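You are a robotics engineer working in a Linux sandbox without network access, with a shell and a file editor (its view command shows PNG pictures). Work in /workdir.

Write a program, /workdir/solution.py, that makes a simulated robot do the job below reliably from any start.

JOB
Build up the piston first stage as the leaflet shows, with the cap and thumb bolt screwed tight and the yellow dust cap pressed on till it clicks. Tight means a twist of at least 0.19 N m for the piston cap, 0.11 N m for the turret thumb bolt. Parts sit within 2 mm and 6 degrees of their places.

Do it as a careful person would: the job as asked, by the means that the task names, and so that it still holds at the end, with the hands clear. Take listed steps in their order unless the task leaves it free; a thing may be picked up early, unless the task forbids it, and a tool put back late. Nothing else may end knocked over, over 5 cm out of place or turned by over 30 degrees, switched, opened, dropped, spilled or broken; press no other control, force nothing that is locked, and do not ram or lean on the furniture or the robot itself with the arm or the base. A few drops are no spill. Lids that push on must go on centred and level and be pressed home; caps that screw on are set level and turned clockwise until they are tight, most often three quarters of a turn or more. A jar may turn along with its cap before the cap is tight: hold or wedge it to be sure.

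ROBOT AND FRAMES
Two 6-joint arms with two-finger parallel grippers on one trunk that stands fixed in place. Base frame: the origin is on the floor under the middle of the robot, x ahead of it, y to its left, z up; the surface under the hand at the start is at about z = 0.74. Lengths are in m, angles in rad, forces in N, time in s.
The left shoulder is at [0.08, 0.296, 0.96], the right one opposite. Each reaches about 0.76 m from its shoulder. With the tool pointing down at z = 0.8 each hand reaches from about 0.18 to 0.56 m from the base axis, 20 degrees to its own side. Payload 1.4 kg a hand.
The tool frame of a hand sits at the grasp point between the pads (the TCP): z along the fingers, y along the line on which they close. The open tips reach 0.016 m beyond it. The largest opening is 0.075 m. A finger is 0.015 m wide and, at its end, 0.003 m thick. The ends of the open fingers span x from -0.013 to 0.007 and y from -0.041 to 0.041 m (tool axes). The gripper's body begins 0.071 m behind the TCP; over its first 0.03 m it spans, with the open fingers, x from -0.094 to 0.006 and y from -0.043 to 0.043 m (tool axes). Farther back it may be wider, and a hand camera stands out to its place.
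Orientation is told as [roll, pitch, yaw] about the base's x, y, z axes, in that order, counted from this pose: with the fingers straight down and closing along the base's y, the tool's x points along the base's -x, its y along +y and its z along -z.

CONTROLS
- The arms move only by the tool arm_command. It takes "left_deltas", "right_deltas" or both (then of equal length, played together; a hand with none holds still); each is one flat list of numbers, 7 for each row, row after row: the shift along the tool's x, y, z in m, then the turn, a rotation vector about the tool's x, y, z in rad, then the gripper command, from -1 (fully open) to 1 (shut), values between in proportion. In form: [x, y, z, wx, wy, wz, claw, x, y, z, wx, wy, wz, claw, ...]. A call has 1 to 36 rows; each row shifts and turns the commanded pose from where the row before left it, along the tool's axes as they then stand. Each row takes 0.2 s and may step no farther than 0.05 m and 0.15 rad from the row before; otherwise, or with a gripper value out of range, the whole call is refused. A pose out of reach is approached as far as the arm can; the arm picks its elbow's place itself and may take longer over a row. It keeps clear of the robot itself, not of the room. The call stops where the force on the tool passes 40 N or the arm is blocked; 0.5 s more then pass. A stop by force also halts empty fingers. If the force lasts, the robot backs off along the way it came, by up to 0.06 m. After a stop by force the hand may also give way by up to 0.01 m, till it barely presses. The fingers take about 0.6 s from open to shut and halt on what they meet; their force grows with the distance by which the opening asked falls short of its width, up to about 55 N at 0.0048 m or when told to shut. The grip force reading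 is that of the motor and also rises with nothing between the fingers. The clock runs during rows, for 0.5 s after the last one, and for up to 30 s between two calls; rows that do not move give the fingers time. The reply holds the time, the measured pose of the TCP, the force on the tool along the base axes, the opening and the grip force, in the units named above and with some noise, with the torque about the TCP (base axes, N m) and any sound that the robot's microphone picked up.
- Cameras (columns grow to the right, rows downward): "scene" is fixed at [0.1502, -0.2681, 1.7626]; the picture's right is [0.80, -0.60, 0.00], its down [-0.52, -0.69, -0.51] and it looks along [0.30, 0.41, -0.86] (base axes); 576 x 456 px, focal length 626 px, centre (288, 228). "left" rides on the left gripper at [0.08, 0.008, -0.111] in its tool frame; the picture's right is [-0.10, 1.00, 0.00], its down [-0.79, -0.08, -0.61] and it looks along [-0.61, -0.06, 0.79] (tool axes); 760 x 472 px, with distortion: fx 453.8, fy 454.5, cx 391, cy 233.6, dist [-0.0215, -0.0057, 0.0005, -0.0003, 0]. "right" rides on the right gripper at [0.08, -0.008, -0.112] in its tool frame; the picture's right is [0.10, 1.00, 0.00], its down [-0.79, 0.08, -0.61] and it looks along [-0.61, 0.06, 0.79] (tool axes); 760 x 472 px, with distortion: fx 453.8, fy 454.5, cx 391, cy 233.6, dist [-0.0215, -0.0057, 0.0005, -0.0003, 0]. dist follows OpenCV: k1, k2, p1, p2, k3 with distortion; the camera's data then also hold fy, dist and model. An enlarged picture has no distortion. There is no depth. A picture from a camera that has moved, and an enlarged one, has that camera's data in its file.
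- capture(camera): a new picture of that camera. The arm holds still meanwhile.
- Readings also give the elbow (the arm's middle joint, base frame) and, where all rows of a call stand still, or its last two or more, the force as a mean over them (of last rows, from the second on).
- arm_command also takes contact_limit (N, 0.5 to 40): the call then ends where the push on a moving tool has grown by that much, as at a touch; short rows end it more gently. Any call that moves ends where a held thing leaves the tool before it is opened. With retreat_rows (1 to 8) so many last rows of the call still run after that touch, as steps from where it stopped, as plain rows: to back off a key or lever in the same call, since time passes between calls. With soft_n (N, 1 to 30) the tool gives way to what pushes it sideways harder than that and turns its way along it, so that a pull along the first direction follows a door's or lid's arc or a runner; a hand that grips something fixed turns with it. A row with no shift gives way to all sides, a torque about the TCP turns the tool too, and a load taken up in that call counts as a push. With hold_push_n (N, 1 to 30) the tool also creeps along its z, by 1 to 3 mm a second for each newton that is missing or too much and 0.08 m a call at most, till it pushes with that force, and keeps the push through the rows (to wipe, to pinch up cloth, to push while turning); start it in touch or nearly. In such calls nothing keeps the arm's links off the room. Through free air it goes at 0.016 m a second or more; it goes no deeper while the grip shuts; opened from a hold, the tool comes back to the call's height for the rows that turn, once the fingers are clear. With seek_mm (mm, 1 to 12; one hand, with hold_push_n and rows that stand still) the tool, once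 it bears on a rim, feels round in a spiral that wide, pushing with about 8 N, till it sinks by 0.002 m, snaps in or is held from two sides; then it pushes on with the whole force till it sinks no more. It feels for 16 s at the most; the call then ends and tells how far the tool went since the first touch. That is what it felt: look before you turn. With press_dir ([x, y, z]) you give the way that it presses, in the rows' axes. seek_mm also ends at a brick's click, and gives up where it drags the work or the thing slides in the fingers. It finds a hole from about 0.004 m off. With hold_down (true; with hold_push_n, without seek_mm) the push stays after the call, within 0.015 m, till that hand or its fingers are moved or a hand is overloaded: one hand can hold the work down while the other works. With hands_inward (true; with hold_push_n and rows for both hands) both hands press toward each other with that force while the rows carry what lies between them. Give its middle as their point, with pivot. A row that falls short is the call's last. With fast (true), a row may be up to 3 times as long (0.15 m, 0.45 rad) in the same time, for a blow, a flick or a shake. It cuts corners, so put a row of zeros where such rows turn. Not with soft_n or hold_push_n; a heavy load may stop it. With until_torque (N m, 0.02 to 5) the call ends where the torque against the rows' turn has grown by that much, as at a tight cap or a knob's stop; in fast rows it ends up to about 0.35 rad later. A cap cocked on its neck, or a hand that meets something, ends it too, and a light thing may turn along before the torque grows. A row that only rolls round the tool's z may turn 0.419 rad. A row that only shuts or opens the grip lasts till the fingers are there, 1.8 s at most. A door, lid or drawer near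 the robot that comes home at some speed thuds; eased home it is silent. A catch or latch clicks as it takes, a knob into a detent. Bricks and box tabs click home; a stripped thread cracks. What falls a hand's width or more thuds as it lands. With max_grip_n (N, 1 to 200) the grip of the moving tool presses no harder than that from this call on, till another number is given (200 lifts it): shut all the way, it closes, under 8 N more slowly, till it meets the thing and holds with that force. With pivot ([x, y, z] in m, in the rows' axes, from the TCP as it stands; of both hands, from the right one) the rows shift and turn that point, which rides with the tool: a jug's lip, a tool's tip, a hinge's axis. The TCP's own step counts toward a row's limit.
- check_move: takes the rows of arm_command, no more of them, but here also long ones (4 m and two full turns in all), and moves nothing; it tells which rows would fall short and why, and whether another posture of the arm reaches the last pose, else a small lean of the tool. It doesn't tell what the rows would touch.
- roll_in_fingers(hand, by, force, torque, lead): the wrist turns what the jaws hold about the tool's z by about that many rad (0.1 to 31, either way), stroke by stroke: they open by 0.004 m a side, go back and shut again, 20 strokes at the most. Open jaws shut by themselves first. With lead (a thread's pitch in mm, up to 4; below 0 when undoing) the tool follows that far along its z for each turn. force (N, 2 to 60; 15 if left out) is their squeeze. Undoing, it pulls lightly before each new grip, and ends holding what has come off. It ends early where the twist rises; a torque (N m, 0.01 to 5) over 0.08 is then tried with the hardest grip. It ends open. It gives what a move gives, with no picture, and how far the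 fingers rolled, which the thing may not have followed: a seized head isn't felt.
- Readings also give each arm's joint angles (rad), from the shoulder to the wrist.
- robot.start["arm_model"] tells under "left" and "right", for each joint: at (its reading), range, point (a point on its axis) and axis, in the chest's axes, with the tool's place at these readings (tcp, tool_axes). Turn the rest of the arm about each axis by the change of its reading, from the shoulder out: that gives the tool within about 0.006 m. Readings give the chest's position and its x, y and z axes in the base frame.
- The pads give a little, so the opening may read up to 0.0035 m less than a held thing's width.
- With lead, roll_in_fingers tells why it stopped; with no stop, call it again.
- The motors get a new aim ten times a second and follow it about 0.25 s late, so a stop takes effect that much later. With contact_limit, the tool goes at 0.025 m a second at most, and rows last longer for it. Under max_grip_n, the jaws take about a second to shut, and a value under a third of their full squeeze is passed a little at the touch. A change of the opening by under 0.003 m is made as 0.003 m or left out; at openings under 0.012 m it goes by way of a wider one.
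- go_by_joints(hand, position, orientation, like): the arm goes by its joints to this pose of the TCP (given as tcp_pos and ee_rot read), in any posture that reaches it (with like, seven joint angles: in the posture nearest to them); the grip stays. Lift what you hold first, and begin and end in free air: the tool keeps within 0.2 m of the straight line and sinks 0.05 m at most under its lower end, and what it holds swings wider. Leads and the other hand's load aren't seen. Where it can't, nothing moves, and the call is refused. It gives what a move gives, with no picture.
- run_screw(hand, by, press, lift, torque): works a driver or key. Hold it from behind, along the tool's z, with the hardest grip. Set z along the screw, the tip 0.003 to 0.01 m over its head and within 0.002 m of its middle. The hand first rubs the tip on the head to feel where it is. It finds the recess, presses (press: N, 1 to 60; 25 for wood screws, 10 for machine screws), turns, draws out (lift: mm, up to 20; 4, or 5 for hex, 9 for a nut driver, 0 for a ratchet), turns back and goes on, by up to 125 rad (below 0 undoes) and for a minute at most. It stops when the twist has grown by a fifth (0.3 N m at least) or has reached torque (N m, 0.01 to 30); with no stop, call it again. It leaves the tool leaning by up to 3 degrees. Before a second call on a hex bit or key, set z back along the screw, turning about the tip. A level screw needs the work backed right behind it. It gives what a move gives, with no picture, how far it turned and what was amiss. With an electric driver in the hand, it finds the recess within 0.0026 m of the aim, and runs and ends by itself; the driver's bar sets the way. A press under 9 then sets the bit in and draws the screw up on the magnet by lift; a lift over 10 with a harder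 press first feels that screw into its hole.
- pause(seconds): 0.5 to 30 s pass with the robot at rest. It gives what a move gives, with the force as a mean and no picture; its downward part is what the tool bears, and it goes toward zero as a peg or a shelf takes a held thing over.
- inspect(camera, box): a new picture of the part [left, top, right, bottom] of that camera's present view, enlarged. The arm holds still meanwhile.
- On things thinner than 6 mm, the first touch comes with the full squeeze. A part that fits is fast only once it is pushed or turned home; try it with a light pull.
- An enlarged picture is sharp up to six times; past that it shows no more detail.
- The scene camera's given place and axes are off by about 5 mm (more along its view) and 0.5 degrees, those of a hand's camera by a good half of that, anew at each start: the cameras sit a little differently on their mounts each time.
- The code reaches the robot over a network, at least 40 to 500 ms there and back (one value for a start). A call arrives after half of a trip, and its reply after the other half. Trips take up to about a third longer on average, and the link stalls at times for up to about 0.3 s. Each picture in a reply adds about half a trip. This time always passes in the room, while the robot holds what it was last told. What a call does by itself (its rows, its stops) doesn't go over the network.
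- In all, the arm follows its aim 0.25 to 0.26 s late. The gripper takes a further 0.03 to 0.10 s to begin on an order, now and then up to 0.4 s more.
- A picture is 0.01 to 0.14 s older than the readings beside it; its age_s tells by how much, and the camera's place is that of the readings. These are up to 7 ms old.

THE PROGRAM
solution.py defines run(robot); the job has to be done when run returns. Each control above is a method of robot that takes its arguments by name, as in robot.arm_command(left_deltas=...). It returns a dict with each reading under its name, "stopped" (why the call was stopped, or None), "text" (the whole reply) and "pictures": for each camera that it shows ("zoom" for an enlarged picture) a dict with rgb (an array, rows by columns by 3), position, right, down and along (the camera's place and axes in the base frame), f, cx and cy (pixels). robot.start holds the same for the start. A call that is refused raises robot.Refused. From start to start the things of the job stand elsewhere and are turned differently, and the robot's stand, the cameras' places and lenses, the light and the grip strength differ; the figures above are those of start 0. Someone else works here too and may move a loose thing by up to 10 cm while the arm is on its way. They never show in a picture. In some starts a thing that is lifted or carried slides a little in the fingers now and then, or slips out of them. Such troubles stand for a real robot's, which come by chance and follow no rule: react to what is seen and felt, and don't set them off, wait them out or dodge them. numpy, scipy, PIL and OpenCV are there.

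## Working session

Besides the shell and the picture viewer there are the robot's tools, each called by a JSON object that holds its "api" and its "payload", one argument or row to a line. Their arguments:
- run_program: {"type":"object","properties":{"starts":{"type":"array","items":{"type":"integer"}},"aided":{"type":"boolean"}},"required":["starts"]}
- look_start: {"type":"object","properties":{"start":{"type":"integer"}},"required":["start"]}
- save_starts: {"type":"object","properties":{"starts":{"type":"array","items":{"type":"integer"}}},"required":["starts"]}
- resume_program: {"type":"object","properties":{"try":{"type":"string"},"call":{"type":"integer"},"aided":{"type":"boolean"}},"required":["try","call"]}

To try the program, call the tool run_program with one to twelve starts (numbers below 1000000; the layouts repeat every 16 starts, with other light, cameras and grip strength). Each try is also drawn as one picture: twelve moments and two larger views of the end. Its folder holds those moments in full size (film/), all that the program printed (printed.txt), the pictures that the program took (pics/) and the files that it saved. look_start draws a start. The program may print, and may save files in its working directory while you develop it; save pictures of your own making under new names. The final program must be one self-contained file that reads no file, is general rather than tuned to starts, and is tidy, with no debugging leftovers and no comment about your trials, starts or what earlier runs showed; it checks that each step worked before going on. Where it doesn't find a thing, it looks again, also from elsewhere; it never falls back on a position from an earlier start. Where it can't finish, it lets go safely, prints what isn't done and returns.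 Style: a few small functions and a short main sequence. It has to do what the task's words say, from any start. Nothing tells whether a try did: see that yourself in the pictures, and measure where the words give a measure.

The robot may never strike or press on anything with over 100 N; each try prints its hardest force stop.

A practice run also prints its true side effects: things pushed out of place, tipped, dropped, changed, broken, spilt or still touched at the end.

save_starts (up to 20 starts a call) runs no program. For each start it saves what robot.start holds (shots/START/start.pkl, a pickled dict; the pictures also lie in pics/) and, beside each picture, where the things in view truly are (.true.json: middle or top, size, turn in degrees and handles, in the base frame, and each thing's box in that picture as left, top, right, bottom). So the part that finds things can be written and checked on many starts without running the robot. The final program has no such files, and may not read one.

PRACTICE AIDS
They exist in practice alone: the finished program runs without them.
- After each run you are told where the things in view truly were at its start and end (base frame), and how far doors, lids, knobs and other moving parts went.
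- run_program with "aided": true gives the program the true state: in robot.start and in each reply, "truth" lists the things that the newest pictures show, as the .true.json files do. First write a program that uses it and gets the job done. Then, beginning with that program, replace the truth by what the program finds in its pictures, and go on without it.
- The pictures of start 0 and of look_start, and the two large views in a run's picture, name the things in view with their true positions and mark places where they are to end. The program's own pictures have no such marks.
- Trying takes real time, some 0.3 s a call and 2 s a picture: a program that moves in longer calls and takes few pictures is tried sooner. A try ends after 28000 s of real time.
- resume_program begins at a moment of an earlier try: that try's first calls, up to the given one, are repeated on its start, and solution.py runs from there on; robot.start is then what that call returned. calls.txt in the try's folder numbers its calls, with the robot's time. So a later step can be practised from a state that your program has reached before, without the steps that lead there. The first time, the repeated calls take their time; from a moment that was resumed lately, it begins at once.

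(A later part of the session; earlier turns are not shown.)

```bash
cd /workdir/dev; cat harness.py e6.py build.sh lib.py lg.py ed.py v1.py fake.py
```

```text
# ================================================================ dev harness
import pickle, time, traceback, os
cv2.setNumThreads(1)
np.set_printoptions(precision=2, suppress=True, linewidth=200)
LOG = dict(calls=[], views=[], notes=[])
class Spy:
    def __init__(self, robot):
        self.robot, self.start, self.Refused, self.n, self.last = robot, robot.start, robot.Refused, 0, robot.start
        self.t = 0; self.truth = {t['name']: t for t in robot.start.get('truth', [])}
        LOG['truth0'] = dict(self.truth); LOG['lens'] = {k: {a: b for a, b in p.items() if a != 'rgb'} for k, p in robot.start['pictures'].items()}
    def __getattr__(self, name):
        def call(**kw):
            t = time.time(); r = getattr(self.robot, name)(**kw); self.n += 1; self.last = r; self.t = r.get('time_s', self.t)
            for x in r.get('truth', []) or []: self.truth[x['name']] = x
            LOG['calls'].append(dict(n=self.n, name=name, kw=kw, real=time.time() - t, reply={k: v for k, v in r.items() if k != 'pictures'}))
            return r
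        return call
SPY = None
def note(*a):
    s = '[%d %.0fs] ' % (SPY.n, SPY.t) + ' '.join(('%.2f' % x if isinstance(x, float) else str(x)) for x in a)
    LOG['notes'].append(s); open('log.txt', 'a').write(s + '\n')
_look = Cell.look
def _spy_look(self, eye, point, span):
    v = _look(self, eye, point, span)
    v.rec = dict(n=SPY.n, eye=eye.name, pose0=v.pose.copy(), hands=[(h.solid.gap, h.pose) for h in v.hands], q=getattr(eye, 'q', None), aim=getattr(eye, 'aim', None),
                 point=np.array(point), span=span, pic={k: x for k, x in SPY.last['pictures']['zoom'].items() if k != 'rgb'}, fits=[], mount=eye.mount, base=self.arms[0].base)
    LOG['views'].append(v.rec); return v
Cell.look = _spy_look
def _name(solid):
    for k, s in SHAPES.items():
        if s is solid: return k
    if solid is PLATE.solid: return 'plate'
    return ('hand', solid.gap) if isinstance(solid, Gripper) else '?'
_fit = fit
def fit(views, things, others, *a):
    m, sc = _fit(views, things, others, *a)
    for v in views:
        if hasattr(v, 'rec'):
            v.rec['fits'].append(dict(cam=v.pose.copy(), things=[(_name(t.solid), m @ t.pose) for t in things], others=[(_name(t.solid), t.pose) for t in others], score=sc))
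    return m, sc
_real_run = globals().get('run')
def run(robot):
    global SPY
    SPY = Spy(robot); t = time.time()
    try:
        (globals().get('experiment') or _real_run)(SPY)
    except Exception:
        note(traceback.format_exc()); print('EXC', traceback.format_exc()[-150:])
    finally:
        note('real', time.time() - t, 'cpu', time.process_time())
        pickle.dump(LOG, open('log.pkl', 'wb'))

NAMES = {'valve seat': 'seat', 'spring shim': 'shim', 'main spring': 'spring', 'piston': 'piston', 'swivel washer': 'washer', 'port turret': 'turret', 'piston cap': 'cap', 'turret thumb bolt': 'bolt', 'inlet dust cap': 'dust', 'first stage body': 'body'}
PART = {p.name: p for p in PARTS}
def true_B():
    B = np.array(SPY.truth['first stage job board']['centre']) + [.025, 0, 0]; B[2] = .751; return B
def true_pose(name):
    t = [v for k, v in SPY.truth.items() if NAMES.get(k) == name][0]
    return frame(rot(t['yaw'] * DEG * Z) @ rot(t.get('tilt', 0) * DEG * Y), np.array(t['centre']) - true_B()) @ shift(-PART[name].middle)
def tell(name):
    for k, t in SPY.truth.items():
        if NAMES.get(k) == name: note('TRUE', name, (np.array(t['centre']) - true_B()) * 1000, 'tilt', t.get('tilt'), 'yaw', t['yaw'], 'z', np.array(t.get('foot_top_z', 0)) * 1000 - 751)
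def checkpoint(cell, tag):
    st = dict(n=SPY.n, truth=SPY.truth, trunk=[t.pose for t in cell.trunk], stack=[(_name(t.solid), t.pose) for t in cell.stack], loose={p.name: t.pose for p, t in cell.loose.items()},
              lens={e.name: e.lens for e in (cell.scene, *cell.arms)}, scene=cell.scene.mount,
              arms=[{k: (v if k != 'load' or v is None else (_name(v.solid), v.pose)) for k, v in a.__dict__.items() if k not in ('robot', 'lens')} for a in cell.arms])
    pickle.dump(st, open(f'ck_{tag}.pkl', 'wb')); note('CHECKPOINT', tag)
def restore(robot, path):
    st = pickle.load(open(path, 'rb')); robot.truth.update(st['truth']); robot.n = st['n']
    robot.start = dict(robot.start); robot.start['pictures'] = st['lens']
    rd = Arm.read; Arm.read = lambda s, r: setattr(s, 'q', MIDDLE); cell = Cell(robot); Arm.read = rd
    for t, p in zip(cell.trunk, st['trunk']): t.pose = p
    cell.stack = list(BODY) + [Thing(SHAPES[n], p) for n, p in st['stack'][3:]]; cell.loose = {PART[n]: Thing(SHAPES[n], p) for n, p in st['loose'].items()}
    cell.scene.mount = st['scene']
    for a, d in zip(cell.arms, st['arms']):
        a.__dict__.update(d)
        if a.load: a.load = Thing(SHAPES[a.load[0]], a.load[1])
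    return cell
def traced(name, fmt):
    f = globals()[name]
    def g(*a, **k):
        r = f(*a, **k); note(name, *fmt(r, *a)); return r
    globals()[name] = g
def _off(part, pose):
    o = inv(part.axis) @ pose; return 'xyz', o[:3, 3] * 1000, 'tilt', o[:2, 2] / DEG
def _scores(k): return np.array([v['fits'][-1]['score'] for v in LOG['views'][-k:] if v['fits']])
traced('watch', lambda r, cell, arm, part, *a: (*_off(part, r), 'load', arm.load.pose[:3, 3] * 1000, 'sc', np.array([v['fits'][1]['score'] for v in LOG['views'][-2:]] + [LOG['views'][-1]['fits'][-1]['score']]), ''.join(v['eye'][0] for v in LOG['views'][-2:])))
traced('recognise', lambda r, view, part, *a: (part.name, r[0], apply(r[1], part.middle) * 1000, r[1][:3, 2]))
_recognise = recognise
def recognise(view, part, poses, others, reach):
    r = _recognise(view, part, poses, others, reach)
    if hasattr(view, 'rec'): view.rec['fits'] = [f for f in view.rec['fits'] if f.get('final') or f['things'][0][0] not in PART] + [dict(cam=view.pose.copy(), things=[(part.name, r[1])], others=[(_name(t.solid), t.pose) for t in others], score=r[0], final=True)]
    return r
traced('plan', lambda r, cell, part: (part.name, r.arm.name, 'lean', -180 + 7.5 * (r.grasp % 48), 'grip', r.grasp // 48, 'cost', r.cost, None if r.target is None else (r.target[:3, 3] * 1000, r.target[:3, 2])))
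traced('pick', lambda r, cell, part, tr: ('gap', tr.arm.gap * 1000, 'of', part.widths[tr.grasp] * 1000))
_settle, _creep = Arm.settle, Arm.creep
def _s(self, goal, way, within):
    n = SPY.n; _settle(self, goal, way, within); note('  settle', SPY.n - n, (self.pose() - goal)[:3, 3] * 1000, 'sag', np.round(self.sag * 1000).astype(int))
def _c(self, motion, *a):
    p = self.pose(); r = _creep(self, motion, *a); note('  creep', motion * 1000, 'went', (self.pose() - p)[:3, 3] * 1000); return r
Arm.settle, Arm.creep = _s, _c
START = int(os.getcwd().split('start')[-1])
def sounds(r): return [l for l in r['text'].split('\n') if not l.startswith(('left', 'right', 'chest', 'time_s', 'truth', 'stops so'))]
def report(arm, tag):
    r = SPY.last; note(tag, 'F', np.array(r[arm.name + '_wrist_force']), 'T', np.array(r[arm.name + '_wrist_torque']), 'gap', arm.gap * 1000, 'ff', r[arm.name + '_finger_force'], 'lag', np.round((arm.aim - arm.q) * 1000).astype(int), sounds(r))
def tyaw(name): return [t['yaw'] for n, t in SPY.truth.items() if NAMES.get(n) == name][0]
def seen(cell, arm, part, thing):
    view = cell.look(arm, apply(thing.pose, part.middle) - 0.01 * part.axis[:3, 2], 0.15)
    s0 = register(view, cell.stack, [thing], 0.008, 0.015)
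    move([thing], search([view], [thing], cell.stack, [0.008 * part.axis[:3, 2], 0.002 * view.pose[:3, 0]])[0])
    m, sc = fit([view], [thing], cell.stack, [*(np.abs(part.axis[:3, :3]) @ [0.0003, 0.0003, 0.004]), .01, .01, .01], 5); move([thing], m)
    note('seen', *_off(part, thing.pose), 'sc', s0, sc, 'hand err', (view.pose @ inv(arm.mount) - arm.pose())[:3, 3] * 1000); tell(part.name)
    return view
def twist(arm):
    slope = (arm.joints(turn(-0.01 * Z) @ arm.pose()) - arm.q) / 0.01
    return float((STIFFNESS * (arm.aim - arm.q - arm.sag)) @ slope)
def stroke(arm, part, path, pieces=3):
    y, out = tyaw(part.name), []
    for piece in np.array_split(path[1:], pieces):
        if not len(piece): continue
        p0, y0 = arm.pose(), tyaw(part.name)
        try: arm.follow(piece)
        except Stopped as e: note(e); break
        r = SPY.last
        out.append('%.0f/%.0f tw %.2f Tz %.2f Fz %.1f %s|' % (-rotvec(arm.pose() @ inv(p0))[2] / DEG, (y0 - tyaw(part.name) + 90) % 360 - 90, twist(arm), r[arm.name + '_wrist_torque'][2], r[arm.name + '_wrist_force'][2], sounds(r) or ''))
    note('STROKE', part.name, 'ff', SPY.last[arm.name + '_finger_force'], *out)
    return (y - tyaw(part.name) + 90) % 360 - 90, any('crack' in o for o in out)
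def try_screw(cell, part, tr, pose, forces):
    arm = tr.arm; park(cell, cell.other(arm)); cell.look(arm, pose[:3, 3], .15)
    angle = best_stroke(cell, part, arm, [tr.grasp])[2]; note('first stroke', angle / DEG)
    if angle > .1 and START % 3:
        arm.grip(0, forces[0] + 6); path = arc(arm, arm.pose(), angle, 0.002); stroke(arm, part, path[margin(path) > 0.02])
    let_go(arm, part); thing = Thing(part.solid, pose); seen(cell, arm, part, thing); checkpoint(cell, 'free_' + part.name)
    park(cell, arm)
    cost, hold, angle, arm = min(((*best_stroke(cell, part, a), a) for a in cell.arms), key=lambda o: o[0])
    note('stroke', arm.name, 'cost', cost, 'angle', angle / DEG, 'lean', np.arccos(-hold[2, 2]) / DEG)
    arm.grip(part.gap); travel(cell, arm, part.at(part.free + 0.04) @ hold)
    view = seen(cell, arm, part, thing); arm.learn(view.pose, pose[:3, 3]); forces = list(forces)
    arm.slide(part.at(thing.pose[2, 3]) @ hold)
    for k in range(24):
        path = arc(arm, part.at(thing.pose[2, 3]) @ hold, angle, 0.002)
        arm.follow([path[0]]); arm.grip(0, forces[0]); report(arm, 'gripped %d' % forces[0])
        went, crack = stroke(arm, part, path)
        arm.grip(part.gap)
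        arm.follow(arc(arm, part.at(thing.pose[2, 3]) @ hold, angle)[::-1][1:])
        seen(cell, arm, part, thing)
        if went < 0.5 * angle / DEG or crack:
            checkpoint(cell, '%s_%d' % (part.name, k)); forces.pop(0); tell('body')
            if not forces or crack: break
    arm.slide(shift(0.04 * Z) @ arm.pose())
    return thing.pose
def sighted(cell, arm, point):
    view = cell.look(arm, point, 0.15); s = register(view, cell.stack, [], 0.008, 0.015); fix = view.pose @ inv(arm.camera())
    note('sighted', s, (apply(fix, arm.pose()[:3, 3]) - arm.pose()[:3, 3]) * 1000, rotvec(fix) / DEG); return fix
def try_press(cell, part, pose):
    for a in cell.arms: park(cell, a)
    thing = Thing(part.solid, pose); cell.stack.append(thing); gap = 0.044
    cost, arm, goal, room = pinch_pose(cell, gap); way = goal[:3, 2]; note('pinch', arm.name, cost, room * 1000, way)
    arm.grip(gap); travel(cell, arm, shift(-0.04 * way) @ goal); fix = sighted(cell, arm, INLET[:3, 3] - .02 * X)
    for _ in range(3):
        arm.settle(inv(fix) @ shift(-0.011 * way) @ goal, way, 0.0006); fix = sighted(cell, arm, INLET[:3, 3] - .02 * X)
        miss = (fix @ arm.pose() - goal)[:3, 3]; note('miss', miss * 1000, 'gap', arm.gap * 1000)
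        if abs(miss[0]) < 0.0007: break
    checkpoint(cell, 'pinch')
    arm.creep(-(miss @ way) * way, 0.002); fix = sighted(cell, arm, INLET[:3, 3] - .02 * X); note('miss', (fix @ arm.pose() - goal)[:3, 3] * 1000); tell('dust')
    for F in (6, 10, 14, 18, 22, 27, 33, 40, 48, 200):
        arm.grip(0, F); report(arm, 'squeeze %d' % F); r = SPY.last; tell('dust')
        if any('click' in s for s in sounds(r)): break
    fix = sighted(cell, arm, INLET[:3, 3] - .02 * X)
    arm.grip(gap); arm.slide(shift(-0.04 * way) @ arm.pose()); cell.stack.pop(); seen(cell, arm, part, thing); tell('body')
    return thing.pose
def experiment(robot):
    todo = ['dust'] if START % 16 in (0, 1, 6) else [p.name for p in PARTS]
    cell = set_up(robot)
    note('origin err', (inv(cell.arms[0].base)[:3, 3] - true_B()) * 1000)
    cell.look(cell.scene, (0, 0, 0), 1)
    for p in PARTS: cell.loose[p] = Thing(p.solid, true_pose(p.name))
    checkpoint(cell, 'setup')
    for name in todo:
        part = PART[name]
        for _ in range(8):
            tell(part.name); tr = None
            try:
                if part not in cell.loose:
                    for a in cell.arms: park(cell, a)
                    cell.look(cell.scene, (0, 0, 0), 1); cell.loose[part] = Thing(part.solid, true_pose(name))
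                tr = plan(cell, part); park(cell, cell.other(tr.arm))
                pick(cell, part, tr)
                if tr.target is not None:
                    set_down(cell, part, tr); continue
                checkpoint(cell, 'held_' + part.name)
                pose = insert(cell, part, tr); break
            except Trouble as e:
                note('trouble', e)
                if tr is None or (tr.arm.load and tr.arm.gap > 0.005): raise
                tr.arm.grip(OPEN); tr.arm.load = None
        tell(part.name); checkpoint(cell, 'in_' + part.name)
        if name in ('cap', 'bolt'):
            forces = {0: (8, 11, 15), 1: (10, 14, 20, 28, 40, 200), 2: (6, 8, 11, 15, 20, 28), 3: (12, 16)}[START % 4]
            pose = try_screw(cell, part, tr, pose, forces)
        else:
            let_go(tr.arm, part)
            thing = Thing(part.solid, pose); seen(cell, cell.other(tr.arm), part, thing); seen(cell, tr.arm, part, thing); pose = thing.pose
            checkpoint(cell, 'free_' + part.name)
        if name == 'dust': pose = try_press(cell, part, pose)
        cell.stack.append(Thing(part.solid, part.at((inv(part.axis) @ pose)[2, 3] if name in ('cap', 'bolt') else part.home)))
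        if name == 'cap':
            for p in PARTS[5:8]:
                d = pose[2, 3] - part.home; p.entry += d; p.free += d; p.home += d
        checkpoint(cell, part.name)
    for a in cell.arms: park(cell, a)
    cell.look(cell.scene, (0, 0, .05), .2)
#!/bin/bash
# build.sh [experiment.py]: sources + harness (+ experiment); build.sh final: sources only
cd /workdir
if [ "$1" = final ]; then cat dev/src/[a-y]_*.py > solution.py; else cat dev/src/[a-y]_*.py dev/harness.py $1 > solution.py; fi
python3 -m py_compile solution.py && wc -l solution.py; rm -rf __pycache__
# dev helper: loads the source pieces into this namespace
import os;os.environ["OMP_NUM_THREADS"]=os.environ["OPENBLAS_NUM_THREADS"]="1"
import glob,pickle,sys,os,time,json
for _f in sorted(glob.glob('/workdir/dev/src/[a-y]_*.py')): exec(compile(open(_f).read(),_f,'exec'))
np.set_printoptions(precision=2,suppress=True,linewidth=200)
exec(open('/workdir/dev/draw.py').read())
NAMES = {'valve seat': 'seat', 'spring shim': 'shim', 'main spring': 'spring', 'piston': 'piston', 'swivel washer': 'washer', 'port turret': 'turret', 'piston cap': 'cap', 'turret thumb bolt': 'bolt', 'inlet dust cap': 'dust', 'first stage body': 'body'}
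cv2.setNumThreads(1)
import sys;sys.path.insert(0,'/workdir/dev')
from lib import *
def load(run):
    d=glob.glob(f'/workdir/runs/{run}*')[0];L=pickle.load(open(d+'/log.pkl','rb'));L['dir']=d
    for r,f in zip(L['views'],sorted(glob.glob(d+'/pics/*_zoom.png'),key=lambda f:int(f.split('/')[-1].split('_')[0]))[-len(L['views']):]): r['file']=f
    return L
def solid(n):
    if isinstance(n,tuple): return Gripper(n[1])
    return PLATE.solid if n=='plate' else SHAPES.get(n)
def things(lst): return [Thing(solid(n),p) for n,p in lst if solid(n) is not None]
def view(L,r,pose=None):
    pic=dict(r['pic']);pic['rgb']=cv2.imread(r['file'])[...,::-1].copy()
    return View(pic,r['pose0'] if pose is None else pose,[Thing(Gripper(g),p) for g,p in r['hands']])
def shown(L,r,scale=1):
    """picture with the last fit of each group drawn"""
    v=view(L,r);im=(255*(v.rgb/255.)**.75).astype(np.uint8);last={}
    for f in r['fits']: last[str(f['things'][0][0])]=f
    txt='%d %s'%(r['n'],r['eye'])
    for k,f in last.items():
        v.pose=f['cam'];g=things(f['things']);hs=v.hands
        if 'hand' in k: v.hands=[]
        if not g: continue
        rows=v.outline(g,things(f['others']));v.hands=hs;txt+=' %s:%.2f'%(k[:7],f['score'])
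        if len(rows)<2: continue
        uv,n=v.normals(rows[:,:3],rows[:,3:6]);_,ok=v.nearest_edges(uv,n,1.2)
        for (a,b),o in zip(uv,ok): cv2.circle(im,(int(a*16),int(b*16)),18,(0,255,0) if o>.25 else (255,0,255),-1,cv2.LINE_AA,4)
    return label(upright(v,im),txt)
def show(L,ns=None,cols=3,size=(608,378)):
    sheet([shown(L,r) for r in L['views'] if ns is None or r['n'] in ns],cols,size=size)
if __name__=='__main__':
    L=load(sys.argv[1]);a,b=int(sys.argv[2]),int(sys.argv[3]);cols=int(sys.argv[4]) if len(sys.argv)>4 else 3
    show(L,range(a,b+1),cols,(1824//cols,1134//cols))
def sub(f,a,b):
    f=f if '/' in f else '/workdir/dev/src/'+f
    s=open(f).read();assert s.count(a)==1,(f,a,s.count(a));open(f,'w').write(s.replace(a,b))
def between(f,a,b,new):
    f=f if '/' in f else '/workdir/dev/src/'+f
    s=open(f).read();i=s.index(a);j=s.index(b,i) if b else len(s);open(f,'w').write(s[:i]+new+s[j:])
from lg import *
ims=[]
for a in sys.argv[2:]:
    run,ns=a.split(':');L=load(run)
    for n in ns.split(','):
        ims+=[shown(L,r) for r in L['views'] if r['n']==int(n)]
cols=int(sys.argv[1]);sheet(ims,cols,size=(1824//cols,1134//cols))
def truth_of(s):
    T={}
    for c in ('left','right','scene'):
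        d=json.load(open(f'/workdir/shots/{s}/pics/000_{c}.true.json'))
        T.update({t['name']:t for t in (d if isinstance(d,list) else d['things'])})
    T.update({k:v for k,v in EXTRA.get(s,{}).items() if k not in T})
    return T
EXTRA={}
def truth_pose(part,t,B):
    yaw,tilt=t['yaw']*DEG,t.get('tilt',0)*DEG
    return frame(rot(yaw*Z)@rot(tilt*Y),np.array(t['centre'])-B)@shift(-part.middle)
class FakeRobot:
    def __init__(s,n): s.start=pickle.load(open(f'/workdir/shots/{n}/start.pkl','rb'))
BODIES=[(.53,.07)]
def fake_cell(s):
    cell=Cell(FakeRobot(s));T=truth_of(s)
    B=np.array(T['first stage job board']['centre'])+[.025,0,0] if 'first stage job board' in T else np.array(T['first stage body']['centre']);B[2]=.751
    cell.set_origin(B)
    for a in cell.arms: a.q=a.aim=parking(a)
    P={p.name:p for p in PARTS}
    for n,t in T.items():
        if NAMES.get(n) in P: cell.loose[P[NAMES[n]]]=Thing(P[NAMES[n]].solid,truth_pose(P[NAMES[n]],t,B))
    return cell,B
```

```bash
cd /workdir; ls runs; cut -c1-170 runs/017_start39/log.txt | grep -v "settle\|TRUE\|creep" | head -150
```

```text
002_start2
003_start2
004_start2
005_start10
005_start2
005_start3
006_start0
006_start18
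006_start2
006_start5
007_start2
007_start5
008_start0
008_start1
008_start10
008_start2
008_start3
008_start4
008_start5
008_start6
009_start2
010_start0
010_start10
010_start14
010_start3
010_start4
011_start0
011_start5
012_start7
013_start0
014_start3
014_start7
015_start0
015_start1
015_start2
015_start3
015_start5
015_start6
015_start7
016_start16
016_start17
016_start18
016_start19
016_start20
016_start21
016_start22
016_start24
016_start25
016_start26
016_start28
016_start30
017_start32
017_start33
017_start35
017_start36
017_start37
017_start38
017_start39
017_start40
017_start42
017_start43
017_start45
017_start47
018_start0
018_start1
019_start2
019_start3
[26 42s] origin err [1. 0. 0.]
[27 42s] CHECKPOINT setup
[27 42s] plan seat left lean 22.50 grip 0 cost 0.43 None
[30 46s] recognise seat 0.54 [ 52.01 303.    -3.34] [ 0. -0.  1.]
[33 51s] recognise seat 0.47 [ 50.88 302.33  -3.9 ] [ 0. -0.  1.]
[36 56s] pick gap 10.90 of 11.80
[36 56s] CHECKPOINT held_seat
[40 64s] watch xyz [  3.87  -6.1  101.63] tilt [-0.8   0.15] load [ 3.91  0.02 27.31] sc [0.57 0.65 0.57] lr
[50 80s] watch xyz [ 1.37  2.   87.67] tilt [0.91 1.32] load [ 3.9  -0.08 27.2 ] sc [0.54 0.63 0.58] lr
[53 82s] watch xyz [-0.03  0.43 89.11] tilt [-0.84 -2.13] load [ 4.21  0.13 27.2 ] sc [0.55 0.62 0.56] lr
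[60 92s] watch xyz [ 0.06 -0.74 90.76] tilt [ 0.49 -0.07] load [ 4.02  0.09 27.36] sc [0.55 0.63 0.62] lr
[69 106s] watch xyz [-0.55  0.69 88.35] tilt [-0.66  2.3 ] load [ 3.72 -0.07 27.35] sc [0.56 0.63 0.59] lr
[78 119s] watch xyz [-0.39  0.38 89.83] tilt [-2.15 -3.39] load [ 4.53  0.1  28.35] sc [0.54 0.62 0.48] lr
[81 121s] watch xyz [-0.36 -0.2  80.53] tilt [-3.36 -1.96] load [ 3.93 -0.21 28.83] sc [0.55 0.62 0.43] lr
[84 123s] watch xyz [-0.53 -0.33 78.88] tilt [-1.96 -1.03] load [ 3.96 -0.42 28.75] sc [0.56 0.63 0.45] lr
[84 123s] CHECKPOINT in_seat
[87 126s] seen xyz [-1.05  0.01 69.81] tilt [-1.91 -1.  ] sc 0.63 0.41 hand err [-1.09  0.02 -1.21]
[88 126s] seen xyz [-1.04  0.02 70.09] tilt [-1.9 -1. ] sc 0.58 0.31 hand err [ 0.99  0.09 -1.09]
[88 126s] CHECKPOINT free_seat
[88 126s] CHECKPOINT seat
[88 126s] plan shim left lean 22.50 grip 0 cost 0.52 None
[92 135s] recognise shim 0.52 [-96.1  190.82   9.71] [ 0. -0.  1.]
[94 139s] recognise shim 0.55 [-97.99 189.47   8.68] [0. 0. 1.]
[98 146s] pick gap 28.20 of 29.20
[98 146s] CHECKPOINT held_shim
[102 153s] watch xyz [  0.28  -2.56 106.36] tilt [-0.47  0.09] load [ 3.31 -0.01 10.36] sc [0.55 0.63 0.57] lr
[111 167s] watch xyz [ 1.65  0.74 91.69] tilt [0.14 0.49] load [ 3.04 -0.09 10.84] sc [0.53 0.62 0.59] lr
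[120 180s] watch xyz [-0.76  0.43 85.58] tilt [-0.65  0.72] load [ 3.12 -0.06 10.59] sc [0.54 0.62 0.55] lr
[129 194s] watch xyz [ 1.3  -0.84 90.4 ] tilt [0.18 0.  ] load [ 3.03 -0.06 10.76] sc [0.52 0.62 0.58] lr
[138 208s] watch xyz [-0.77 -0.09 90.22] tilt [-0.73  0.95] load [ 2.92 -0.09 10.87] sc [0.52 0.62 0.58] lr
[141 210s] watch xyz [-0.9  -0.5  88.79] tilt [ 0.33 -0.25] load [ 3.04 -0.07 10.69] sc [0.53 0.62 0.58] lr
[146 214s] watch xyz [ 4.38 -5.71 80.88] tilt [ 3.28 -5.48] load [ 0.78 -0.26 14.75] sc [0.52 0.62 0.33] lr
[149 216s] watch xyz [ 5.55 -7.81 79.09] tilt [ 1.44 -5.21] load [-0.71 -0.95 17.28] sc [0.52 0.63 0.32] lr
[149 216s] CHECKPOINT in_shim
[152 219s] seen xyz [ 3.94 -6.77 83.57] tilt [ 1.48 -5.19] sc 0.61 0.23 hand err [-1.47  1.34 -1.46]
[153 219s] seen xyz [ 4.88 -5.98 77.55] tilt [ 1.6  -5.28] sc 0.57 0.28 hand err [ 1.2   0.11 -0.67]
[153 219s] CHECKPOINT free_shim
[153 219s] CHECKPOINT shim
[153 219s] plan spring left lean 30.00 grip 0 cost 0.24 None
[157 228s] recognise spring 0.39 [ 89.76 150.56  13.55] [0. 0. 1.]
[159 231s] recognise spring 0.36 [ 88.44 148.57  12.08] [0. 0. 1.]
[165 241s] pick gap 27.00 of 27.00
[165 241s] CHECKPOINT held_spring
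[169 248s] watch xyz [  3.94  -6.8  108.47] tilt [-0.55  2.37] load [ 7.75 -0.22 25.85] sc [0.4  0.56 0.51] lr
[174 254s] watch xyz [ 0.23  0.59 89.47] tilt [-0.   0.3] load [ 7.6  -0.35 26.21] sc [0.43 0.55 0.46] lr
[182 266s] watch xyz [ 0.99  1.47 90.08] tilt [ 1.11 -1.66] load [ 8.6  -0.22 26.27] sc [0.43 0.55 0.44] lr
[187 272s] watch xyz [ 1.02  0.06 89.3 ] tilt [-1.95 -1.16] load [ 7.69  0.14 25.6 ] sc [0.43 0.55 0.45] lr
[196 286s] watch xyz [ 0.57 -0.01 88.13] tilt [-0.12  0.44] load [ 8.43  0.12 26.62] sc [0.42 0.56 0.47] lr
[200 291s] watch xyz [ 0.37 -0.14 89.31] tilt [-0.8  0.3] load [ 8.05  0.08 27.11] sc [0.43 0.56 0.51] lr
[203 293s] watch xyz [-0.56  0.04 82.35] tilt [0.21 0.19] load [ 8.07 -0.04 26.95] sc [0.46 0.55 0.45] lr
[206 295s] watch xyz [-0.84 -0.13 77.57] tilt [1.46 0.07] load [ 8.82 -0.26 28.28] sc [0.49 0.6  0.42] lr
[206 295s] CHECKPOINT in_spring
[209 298s] seen xyz [ 0.16 -0.76 76.04] tilt [1.49 0.33] sc 0.60 0.35 hand err [-1.42  0.61 -1.63]
[210 298s] seen xyz [-0.32 -1.15 77.26] tilt [1.39 0.23] sc 0.47 0.58 hand err [ 1.15  0.33 -1.2 ]
[210 298s] CHECKPOINT free_spring
[210 298s] CHECKPOINT spring
[210 298s] plan piston left lean 30.00 grip 0 cost 0.19 None
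[214 308s] recognise piston 0.65 [ 97.71 262.69  19.96] [ 0. -0.  1.]
[217 313s] recognise piston 0.71 [ 97.1  259.34  18.9 ] [ 0.01 -0.    1.  ]
[222 322s] pick gap 32.10 of 33.00
[222 322s] CHECKPOINT held_piston
[226 330s] watch xyz [ -0.59  -0.07 102.91] tilt [-0.12 -1.18] load [22.29  0.88 44.13] sc [0.41 0.56 0.67] lr
[235 344s] watch xyz [-0.06  1.13 89.94] tilt [-0.53 -0.03] load [22.2   0.86 44.15] sc [0.42 0.56 0.7 ] lr
[245 359s] watch xyz [-0.75  1.01 85.03] tilt [ 0.32 -0.01] load [22.36  0.73 43.83] sc [0.45 0.55 0.71] lr
[251 368s] watch xyz [ 0.22 -0.09 89.36] tilt [-0.22 -0.12] load [22.32  0.76 43.8 ] sc [0.44 0.55 0.68] lr
[255 371s] watch xyz [ 0.04 -0.07 81.18] tilt [-0.14 -0.22] load [22.3   0.77 43.95] sc [0.47 0.55 0.71] lr
[258 373s] watch xyz [-0.19 -0.41 73.58] tilt [-0.12 -0.05] load [22.45  0.69 43.68] sc [0.47 0.58 0.75] lr
[258 373s] CHECKPOINT in_piston
[261 377s] seen xyz [ 0.83 -1.06 73.84] tilt [-0.25  0.15] sc 0.58 0.61 hand err [-0.98  0.18 -1.05]
[262 377s] seen xyz [ 0.31 -1.36 72.77] tilt [-0.43  0.61] sc 0.22 0.73 hand err [-1.37 -0.04 -1.58]
[262 377s] CHECKPOINT free_piston
[262 377s] CHECKPOINT piston
[262 377s] plan cap left lean 67.50 grip 1 cost 0.50 None
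[266 388s] recognise cap 0.51 [-98.63  69.1   19.83] [ 0.86  0.5  -0.03]
[270 396s] recognise cap 0.57 [-99.79  67.58  19.99] [ 0.87  0.5  -0.02]
[276 405s] pick gap 42.20 of 42.80
[276 405s] CHECKPOINT held_cap
[280 416s] watch xyz [ -6.39  -3.24 129.67] tilt [0.47 0.03] load [33.66 -0.45 17.69] sc [0.66 0.54 0.63] lr
[289 431s] watch xyz [  0.95   0.73 122.67] tilt [ 0.11 -0.24] load [33.53 -0.44 17.87] sc [0.63 0.56 0.65] lr
[299 447s] watch xyz [ -0.19  -1.74 119.73] tilt [-1.51 -0.34] load [34.15 -0.53 18.63] sc [0.65 0.57 0.59] lr
[304 454s] watch xyz [ -1.03   0.09 122.94] tilt [1.86 0.28] load [33.65 -0.41 17.69] sc [0.67 0.55 0.65] lr
[309 460s] watch xyz [  0.58   0.08 121.32] tilt [0.15 0.03] load [33.84 -0.35 17.36] sc [0.59 0.56 0.65] lr
[318 474s] watch xyz [  0.26  -1.95 121.59] tilt [-4.26  0.35] load [30.82 -1.69 22.12] sc [0.52 0.55 0.48] lr
[323 478s] watch xyz [ -0.94  -0.39 113.64] tilt [-0.14  0.19] load [34.24 -0.3  16.99] sc [0.39 0.53 0.64] lr
[326 482s] watch xyz [-0.19 -1.7  77.94] tilt [-0.74 -0.14] load [33.49 -0.44 17.8 ] sc [0.5  0.64 0.58] lr
[326 482s] CHECKPOINT in_cap
[328 487s] first stroke 120.00
[331 490s] seen xyz [-0.03 -2.28 79.63] tilt [-0.62  0.2 ] sc 0.00 0.34 hand err [-3.58  6.77  7.72]
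[331 490s] CHECKPOINT free_cap
[332 495s] stroke right cost 0.64 angle 150.00 lean 15.00
[335 501s] seen xyz [ 1.15 -1.72 72.69] tilt [-0.47  0.52] sc 0.60 0.48 hand err [ 0.63 -0.72  0.05]
[338 507s] gripped 12 F [ 0.   0.3 -0.8] T [-0.1   0.29  0.05] gap 42.50 ff 15.50 lag [ -4 -13  -4   8  -9  -3] []
[341 512s] STROKE cap ff 14.70 49/49 tw 0.31 Tz 0.10 Fz 0.1 | 50/50 tw 0.23 Tz 0.07 Fz -0.2 | 50/49 tw 0.46 Tz 0.05 Fz 1.3 |
[344 519s] seen xyz [ 1.02 -1.74 71.87] tilt [-0.49  0.65] sc 0.64 0.50 hand err [ 0.18  0.59 -0.22]
[346 522s] gripped 12 F [-0.5  1.1  3.2] T [-0.05  0.05 -0.03] gap 42.50 ff 15.80 lag [-3 13  7 17 -5  3] []
[349 528s] STROKE cap ff 14.70 50/50 tw 0.27 Tz 0.10 Fz 1.0 | 50/50 tw 0.21 Tz 0.04 Fz -1.0 | 49/49 tw 0.46 Tz 0.07 Fz -1.0 |
[352 534s] seen xyz [ 0.91 -1.68 71.46] tilt [-0.42  0.62] sc 0.66 0.52 hand err [-0.1   0.91 -0.04]
[354 538s] gripped 12 F [0.8 2.1 0.1] T [-0.02  0.11 -0.01] gap 42.30 ff 15.20 lag [ -1 -10  -6   8  -6  -2] []
[357 544s] STROKE cap ff 14.20 49/49 tw 0.16 Tz 0.10 Fz 2.0 | 50/49 tw 0.29 Tz 0.07 Fz 1.3 | 50/49 tw 0.45 Tz 0.05 Fz 0.4 |
[360 550s] seen xyz [ 0.75 -1.6  71.08] tilt [-0.31  0.54] sc 0.66 0.55 hand err [-0.09  1.01  0.  ]
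[362 553s] gripped 12 F [0.8 0.7 0.2] T [-0.07 -0.02  0.03] gap 42.20 ff 14.30 lag [  0 -11  -4  27   4  -8] []
[365 559s] STROKE cap ff 8.30 49/42 tw 0.25 Tz 0.08 Fz 0.6 | 50/50 tw 0.34 Tz 0.08 Fz 0.3 | 50/49 tw 0.48 Tz 0.09 Fz -0.6 |
[368 565s] seen xyz [ 0.72 -1.4  70.72] tilt [-0.21  0.47] sc 0.67 0.52 hand err [0.12 0.8  0.02]
[370 568s] gripped 12 F [-0.3 -0.8  0.6] T [-0.02  0.09  0.03] gap 41.10 ff 10.70 lag [ 1 12  0  4 -5 -6] []
[373 574s] STROKE cap ff 9.70 50/50 tw 0.21 Tz 0.09 Fz -1.7 | 50/49 tw 0.31 Tz 0.07 Fz -3.2 | 50/51 tw 0.30 Tz 0.09 Fz -1.9 |
[376 580s] seen xyz [ 0.59 -1.2  70.2 ] tilt [-0.23  0.33] sc 0.67 0.54 hand err [-0.01  1.44  0.14]
[378 584s] gripped 12 F [2.3 0.7 0.1] T [-0.03  0.21  0.01] gap 41.10 ff 10.40 lag [  1 -14   3  -2  -8  -3] []
[381 590s] STROKE cap ff 10.70 49/49 tw 0.31 Tz 0.05 Fz 0.9 | 50/51 tw 0.23 Tz 0.05 Fz 0.2 | 50/49 tw 0.53 Tz 0.04 Fz -0.4 |
[384 596s] seen xyz [ 0.54 -1.01 69.92] tilt [-0.14  0.23] sc 0.67 0.56 hand err [0.23 0.82 0.16]
[386 599s] gripped 12 F [0.3 1.5 1.1] T [-0.05  0.18  0.07] gap 41.10 ff 9.50 lag [ -2  15 -11   5  -8  -4] []
[389 605s] STROKE cap ff 8.80 49/51 tw 0.19 Tz 0.08 Fz 1.5 | 50/49 tw 0.31 Tz 0.10 Fz 2.2 | 50/50 tw 0.23 Tz 0.04 Fz 0.8 |
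[392 611s] seen xyz [ 0.47 -0.83 69.48] tilt [-0.13  0.16] sc 0.66 0.53 hand err [0.59 0.05 0.29]
[394 614s] gripped 12 F [-0.7 -1.3  0.6] T [-0.01  0.03 -0.01] gap 41.10 ff 10.20 lag [  0   9  -5  -3 -11   1] []
[397 621s] STROKE cap ff 10.80 50/51 tw 0.13 Tz 0.08 Fz 2.2 | 49/50 tw 0.26 Tz 0.07 Fz 1.5 | 50/49 tw 0.49 Tz 0.07 Fz -0.2 |
[400 627s] seen xyz [ 0.51 -0.97 68.75] tilt [-0.24  0.32] sc 0.65 0.52 hand err [ 0.48 -0.03 -0.11]
[402 630s] gripped 12 F [-1.6  1.   0.6] T [-0.05  0.15  0.04] gap 41.10 ff 11.10 lag [ -3  11  -7   4 -10  -6] []
[405 636s] STROKE cap ff 9.60 50/50 tw 0.24 Tz 0.08 Fz 2.2 | 50/51 tw 0.30 Tz 0.07 Fz -0.3 | 50/50 tw 0.41 Tz 0.01 Fz 1.8 |
[408 642s] seen xyz [ 0.49 -0.99 68.54] tilt [-0.27  0.43] sc 0.67 0.54 hand err [ 1.   -0.06  0.5 ]
[410 645s] gripped 12 F [-1.9 -1.1  0.5] T [-0.05  0.13  0.04] gap 41.10 ff 10.20 lag [ -2  11  -2  -4 -10  -6] []
[413 651s] STROKE cap ff 11.80 49/50 tw 0.24 Tz 0.07 Fz -1.0 | 48/44 tw 0.61 Tz 0.27 Fz 0.3 | 51/5 tw 0.51 Tz 0.09 Fz 0.1 |
[416 657s] seen xyz [ 0.47 -0.99 68.36] tilt [-0.28  0.46] sc 0.64 0.59 hand err [ 0.82 -0.26 -0.16]
[418 660s] gripped 12 F [-1.5 -1.   0.3] T [-0.02  0.02  0.03] gap 42.20 ff 15.60 lag [ -1  16 -12   6  -9  -5] []
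[421 668s] STROKE cap ff 10.90 48/0 tw 0.47 Tz 0.25 Fz 0.4 | 51/0 tw 0.33 Tz 0.20 Fz -0.3 | 50/3 tw 0.43 Tz 0.14 Fz -0.8 |
[424 674s] seen xyz [ 0.48 -0.97 68.39] tilt [-0.25  0.5 ] sc 0.67 0.55 hand err [ 0.76 -0.23  0.05]
[424 674s] CHECKPOINT cap_10
[426 677s] gripped 16 F [-0.8 -0.2  0.5] T [0.03 0.   0.06] gap 42.30 ff 15.60 lag [-2  9  5 18 -8 -9] []
[429 684s] STROKE cap ff 19.60 48/2 tw 0.43 Tz 0.21 Fz -1.7 | 51/0 tw 0.37 Tz 0.09 Fz -0.5 | 49/0 tw 0.77 Tz 0.17 Fz 0.8 |
[432 690s] seen xyz [ 0.47 -0.94 68.3 ] tilt [-0.31  0.5 ] sc 0.67 0.55 hand err [ 0.92 -0.08  0.04]
[432 690s] CHECKPOINT cap_11
[433 692s] CHECKPOINT cap
[433 692s] plan washer right lean 15.00 grip 0 cost 0.44 None
[436 700s] recognise washer 0.46 [-101.82 -125.12   10.45] [0. 0. 1.]
[440 708s] recognise washer 0.42 [-101.89 -125.4     9.94] [0.   0.01 1.  ]
[443 714s] pick gap 32.50 of 34.00
[443 714s] CHECKPOINT held_washer
[447 722s] watch xyz [ -0.06   1.05 175.7 ] tilt [-0.01  0.58] load [ 1.89 -0.08 10.62] sc [0.44 0.57 0.58] rl
[454 732s] watch xyz [ -2.16   2.6  151.74] tilt [ 0.03 -0.13] load [ 1.51  0.11 11.19] sc [0.49 0.6  0.55] rl
[459 739s] watch xyz [  0.44  -0.17 153.65] tilt [-0.02  0.02] load [ 1.53  0.06 11.16] sc [0.49 0.58 0.58] rl
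[462 741s] watch xyz [  0.16  -0.28 143.5 ] tilt [0.24 0.  ] load [ 1.52  0.06 11.3 ] sc [0.5  0.58 0.55] rl
[468 746s] watch xyz [  0.38  -0.22 130.45] tilt [0.1 0.4] load [ 1.71 -0.06 11.06] sc [0.55 0.61 0.53] rl
[468 746s] CHECKPOINT in_washer
[471 749s] seen xyz [  0.79   0.18 124.93] tilt [-0.12  0.79] sc 0.53 0.51 hand err [-0.06 -2.27 -2.82]
[472 749s] seen xyz [  0.68   0.27 124.87] tilt [-0.1   0.65] sc 0.50 0.62 hand err [-0.45  1.81  0.51]
[472 749s] CHECKPOINT free_washer
[472 749s] CHECKPOINT washer
[472 749s] plan turret right lean 15.00 grip 0 cost 0.27 None
[476 759s] recognise turret 0.48 [-90.64 -35.84  14.15] [-0.  0.  1.]
[479 765s] recognise turret 0.52 [-90.4  -36.24  13.63] [-0.01  0.01  1.  ]
[482 770s] pick gap 37.60 of 37.00
[482 770s] CHECKPOINT held_turret
```

```bash
cd /workdir; cat dev/draw.py dev/t8.py dev/ba3.py; nproc; free -g; df -h /workdir | tail -1
```

```text
def draw(view, groups, others=(), scale=1, gamma=0.75):
    im = cv2.resize((255*(view.rgb/255.)**gamma).astype(np.uint8), None, fx=scale, fy=scale, interpolation=cv2.INTER_CUBIC)
    allt=[t for g in groups for t in g]
    for g in groups:
        rows = view.outline(g, [t for t in allt if t not in g]+list(others))
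        if len(rows)<2: continue
        uv, n = view.normals(rows[:,:3], rows[:,3:6]); _, ok = view.nearest_edges(uv, n, 1.2)
        for (u, v), o in zip((uv + .5) * scale - .5, ok):
            cv2.circle(im, (int(u * 16), int(v * 16)), 14, (0, 255, 0) if o > .25 else (255, 0, 255), -1, cv2.LINE_AA, 4)
    return im
def upright(view, im): return np.ascontiguousarray(im[::-1, ::-1]) if view.pose[2,1]>0 else im
def crop(v,g,others=(),W=420,H=380,text=''):
    rows=v.outline(g,others)
    uv=v.pixels(rows[:,:3]) if len(rows)>2 else v.pixels(g[0].pose[:3,3]+np.eye(3)*.02)
    c=(uv.min(0)+uv.max(0))/2;k=min(W/(np.ptp(uv[:,0])+30),H/(np.ptp(uv[:,1])+30),3)
    im=upright(v,cv2.getRectSubPix(draw(v,[g],others,k),(W,H),tuple(map(float,c*k))))
    return label(im,text)
def label(im,text):
    for c,t in(((0,0,0),3),((255,255,0),1)): cv2.putText(im,text,(4,16),0,.5,c,t,cv2.LINE_AA)
    return im
def sheet(ims,cols,name='/workdir/m.png',size=None):
    ims=list(ims);size=size or ims[0].shape[1::-1]
    ims=[cv2.resize(i,size,interpolation=cv2.INTER_AREA) for i in ims]
    while len(ims)%cols: ims.append(ims[0]*0)
    cv2.imwrite(name,np.vstack([np.hstack(ims[i:i+cols]) for i in range(0,len(ims),cols)])[...,::-1])
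def rectify(v,origin,u,w,ru,rw,k=8,gamma=.7):
    """picture on the plane origin + a*u + b*w, a in ru, b in rw (mm), with a 5 mm grid"""
    a=np.arange(ru[0],ru[1],1/k);b=np.arange(rw[1],rw[0],-1/k)
    P=np.array(origin)+MM*(a[None,:,None]*np.array(u)+b[:,None,None]*np.array(w))
    im=cv2.remap((255*(v.rgb/255.)**gamma).astype(np.uint8),v.pixels(P).astype(np.float32),None,cv2.INTER_CUBIC)
    for x in range(ru[0]//5*5,ru[1],5):
        for y in range(rw[0]//5*5,rw[1],5):
            p=(int(round((x-ru[0])*k)),int(round((rw[1]-y)*k)));cv2.drawMarker(im,p,(255,0,0),0,7 if x%10==0 and y%10==0 else 3)
            if y==rw[0]//5*5+5 and x%10==0: cv2.putText(im,str(x),(p[0]-10,p[1]+18),0,.45,(255,0,0))
            if x==ru[0]//5*5+5 and y%10==0: cv2.putText(im,str(y),(p[0]-34,p[1]+4),0,.45,(255,0,0))
    return im
from lg import *
P={p.name:p for p in PARTS};ims=[]
for run in ['015_start%d'%s for s in (5,7,2,3,0,1,6)]+['012_start7']:
    L=load(run)
    for r in L['views']:
        fs=[f for f in r['fits'] if f['things'][0][0] in P]
        if not fs or any(f['things'][0][0]=='body' for f in r['fits']) or r['span']<.061 and fs[0]['things'][0][0]!='seat': continue
        n,pose=fs[0]['things'][0];part=P[n]
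        if r['span']<1.3*part.solid.size+.03: continue
        v=view(L,r);o=things(fs[0]['others']);t=time.time();g=guesses(part,v,r['point'])
        sc,pose=recognise(v,part,g,o,.02)
        print(run,r['n'],n,len(g),'%.2f'%sc,apply(pose,part.middle)*1000,pose[:3,2],'%.1fs'%(time.time()-t),'clutter %.2f'%v.clutter(Thing(part.solid,pose)))
        ims.append(crop(v,[Thing(part.solid,pose)],o,300,280,'%s %.2f'%(n,sc)))
sheet(ims,6)
# profile adjustment with cameras fixed; data: list of (views, thing, others)
from ba2 import *
def adjust3(data,width,fixed=(),prior=.3):
    s=data[0][1].solid;N=2*len(s.corners);H=np.eye(N)/(prior*MM)**2;b=np.zeros(N);stats={};scores=[]
    for k,a in fixed: H[2*k+a,2*k+a]*=1e8
    slack=np.array([.004]*3+[.05]*3)
    for vs,t,o in data:
        m,sc=fit(vs,[t],o,slack,max(width,2.5));scores.append(sc);move([t],m);JP,JS,EE,WW=[],[],[],[]
        for v in vs:
            rows=v.outline([t],o)
            if len(rows)<3: continue
            P=rows[:,:3];uv,n=v.normals(P,rows[:,3:6]);e,l=v.nearest_edges(uv,n,width)
            S=np.stack([((v.pixels(P+1e-5*a)-uv)*n).sum(1)*1e5 for a in(X,Y,Z)],1)
            Js=np.zeros((len(P),N));loc=apply(inv(t.pose),P);Sl=S@t.pose[:3,:3];I=np.arange(len(P))
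            rz=np.c_[np.hypot(loc[:,0],loc[:,1]),loc[:,2]];sr=(Sl*unit(loc*[1,1,0])).sum(1)
            c=s.corners;d=np.roll(c,-1,0)-c;u=np.clip(((rz[:,None]-c)*d).sum(2)/(d*d).sum(1),0,1)
            k=norm(rz[:,None]-c-u[...,None]*d,axis=2).argmin(1);u=u[I,k];k1=(k+1)%len(c)
            for kk,w in((k,1-u),(k1,u)): Js[I,2*kk]+=sr*w;Js[I,2*kk+1]+=Sl[:,2]*w
            for a,b_,uu,ll,ww in zip(k,k1,u,l,rows[:,6]): stats.setdefault((s,a if uu<.999 else b_,'s' if .001<uu<.999 else 'o' if ww==1 and s.weights[a if uu<.999 else b_]!=1 else 'c'),[]).append(ll)
            JP.append(np.c_[S,np.cross(P-t.pose[:3,3],S)]);JS.append(Js);EE.append(e);WW.append(l*np.maximum(rows[:,6],.3)/max(width,1.5)**2)
        Jp,Js,e,W=np.vstack(JP),np.vstack(JS),np.concatenate(EE),np.concatenate(WW)
        A=Jp.T@(W[:,None]*Jp)+np.diag(slack**-2.);C=Jp.T@(W[:,None]*Js)
        H+=Js.T@(W[:,None]*Js)-C.T@np.linalg.solve(A,C);b+=Js.T@(W*e)-C.T@np.linalg.solve(A,Jp.T@(W*e))
    rebuild(s,s.corners+np.linalg.solve(H,b).reshape(-1,2));return stats,np.array(scores)
def gather(runs,name,least=.4,every=1):
    data=[]
    for run in runs:
        L=load(run);V=L['views'];two=[]
        for i,r in enumerate(V):
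            fs=[f for f in r['fits'] if f['things'][0][0]==name]
            if not fs or fs[-1]['score']<least: continue
            f=fs[-1];same=lambda j:0<=j<len(V) and any(g['score']==f['score'] for g in V[j]['fits'])
            if same(i-1): continue
            rs=[r]+([V[i+1]] if same(i+1) else [])
            item=([view(L,x,[g for g in x['fits'] if g['score']==f['score']][-1]['cam']) for x in rs],things(f['things'])[0],things(f['others']))
            (two if len(rs)>1 else data).append(item)
        data+=two[::every]
    return data
2
               total        used        free      shared  buff/cache   available
Mem:               3           0           3           0           0           3
Swap:              0           0           0
/dev/vda        252G  4.1G   78G   6% /
```

```bash
cd /workdir/dev; python3 v1.py 3 017_start39:77,78,80,81,303,304,317,318,322,323,325,326
```

```text
(no output)
```

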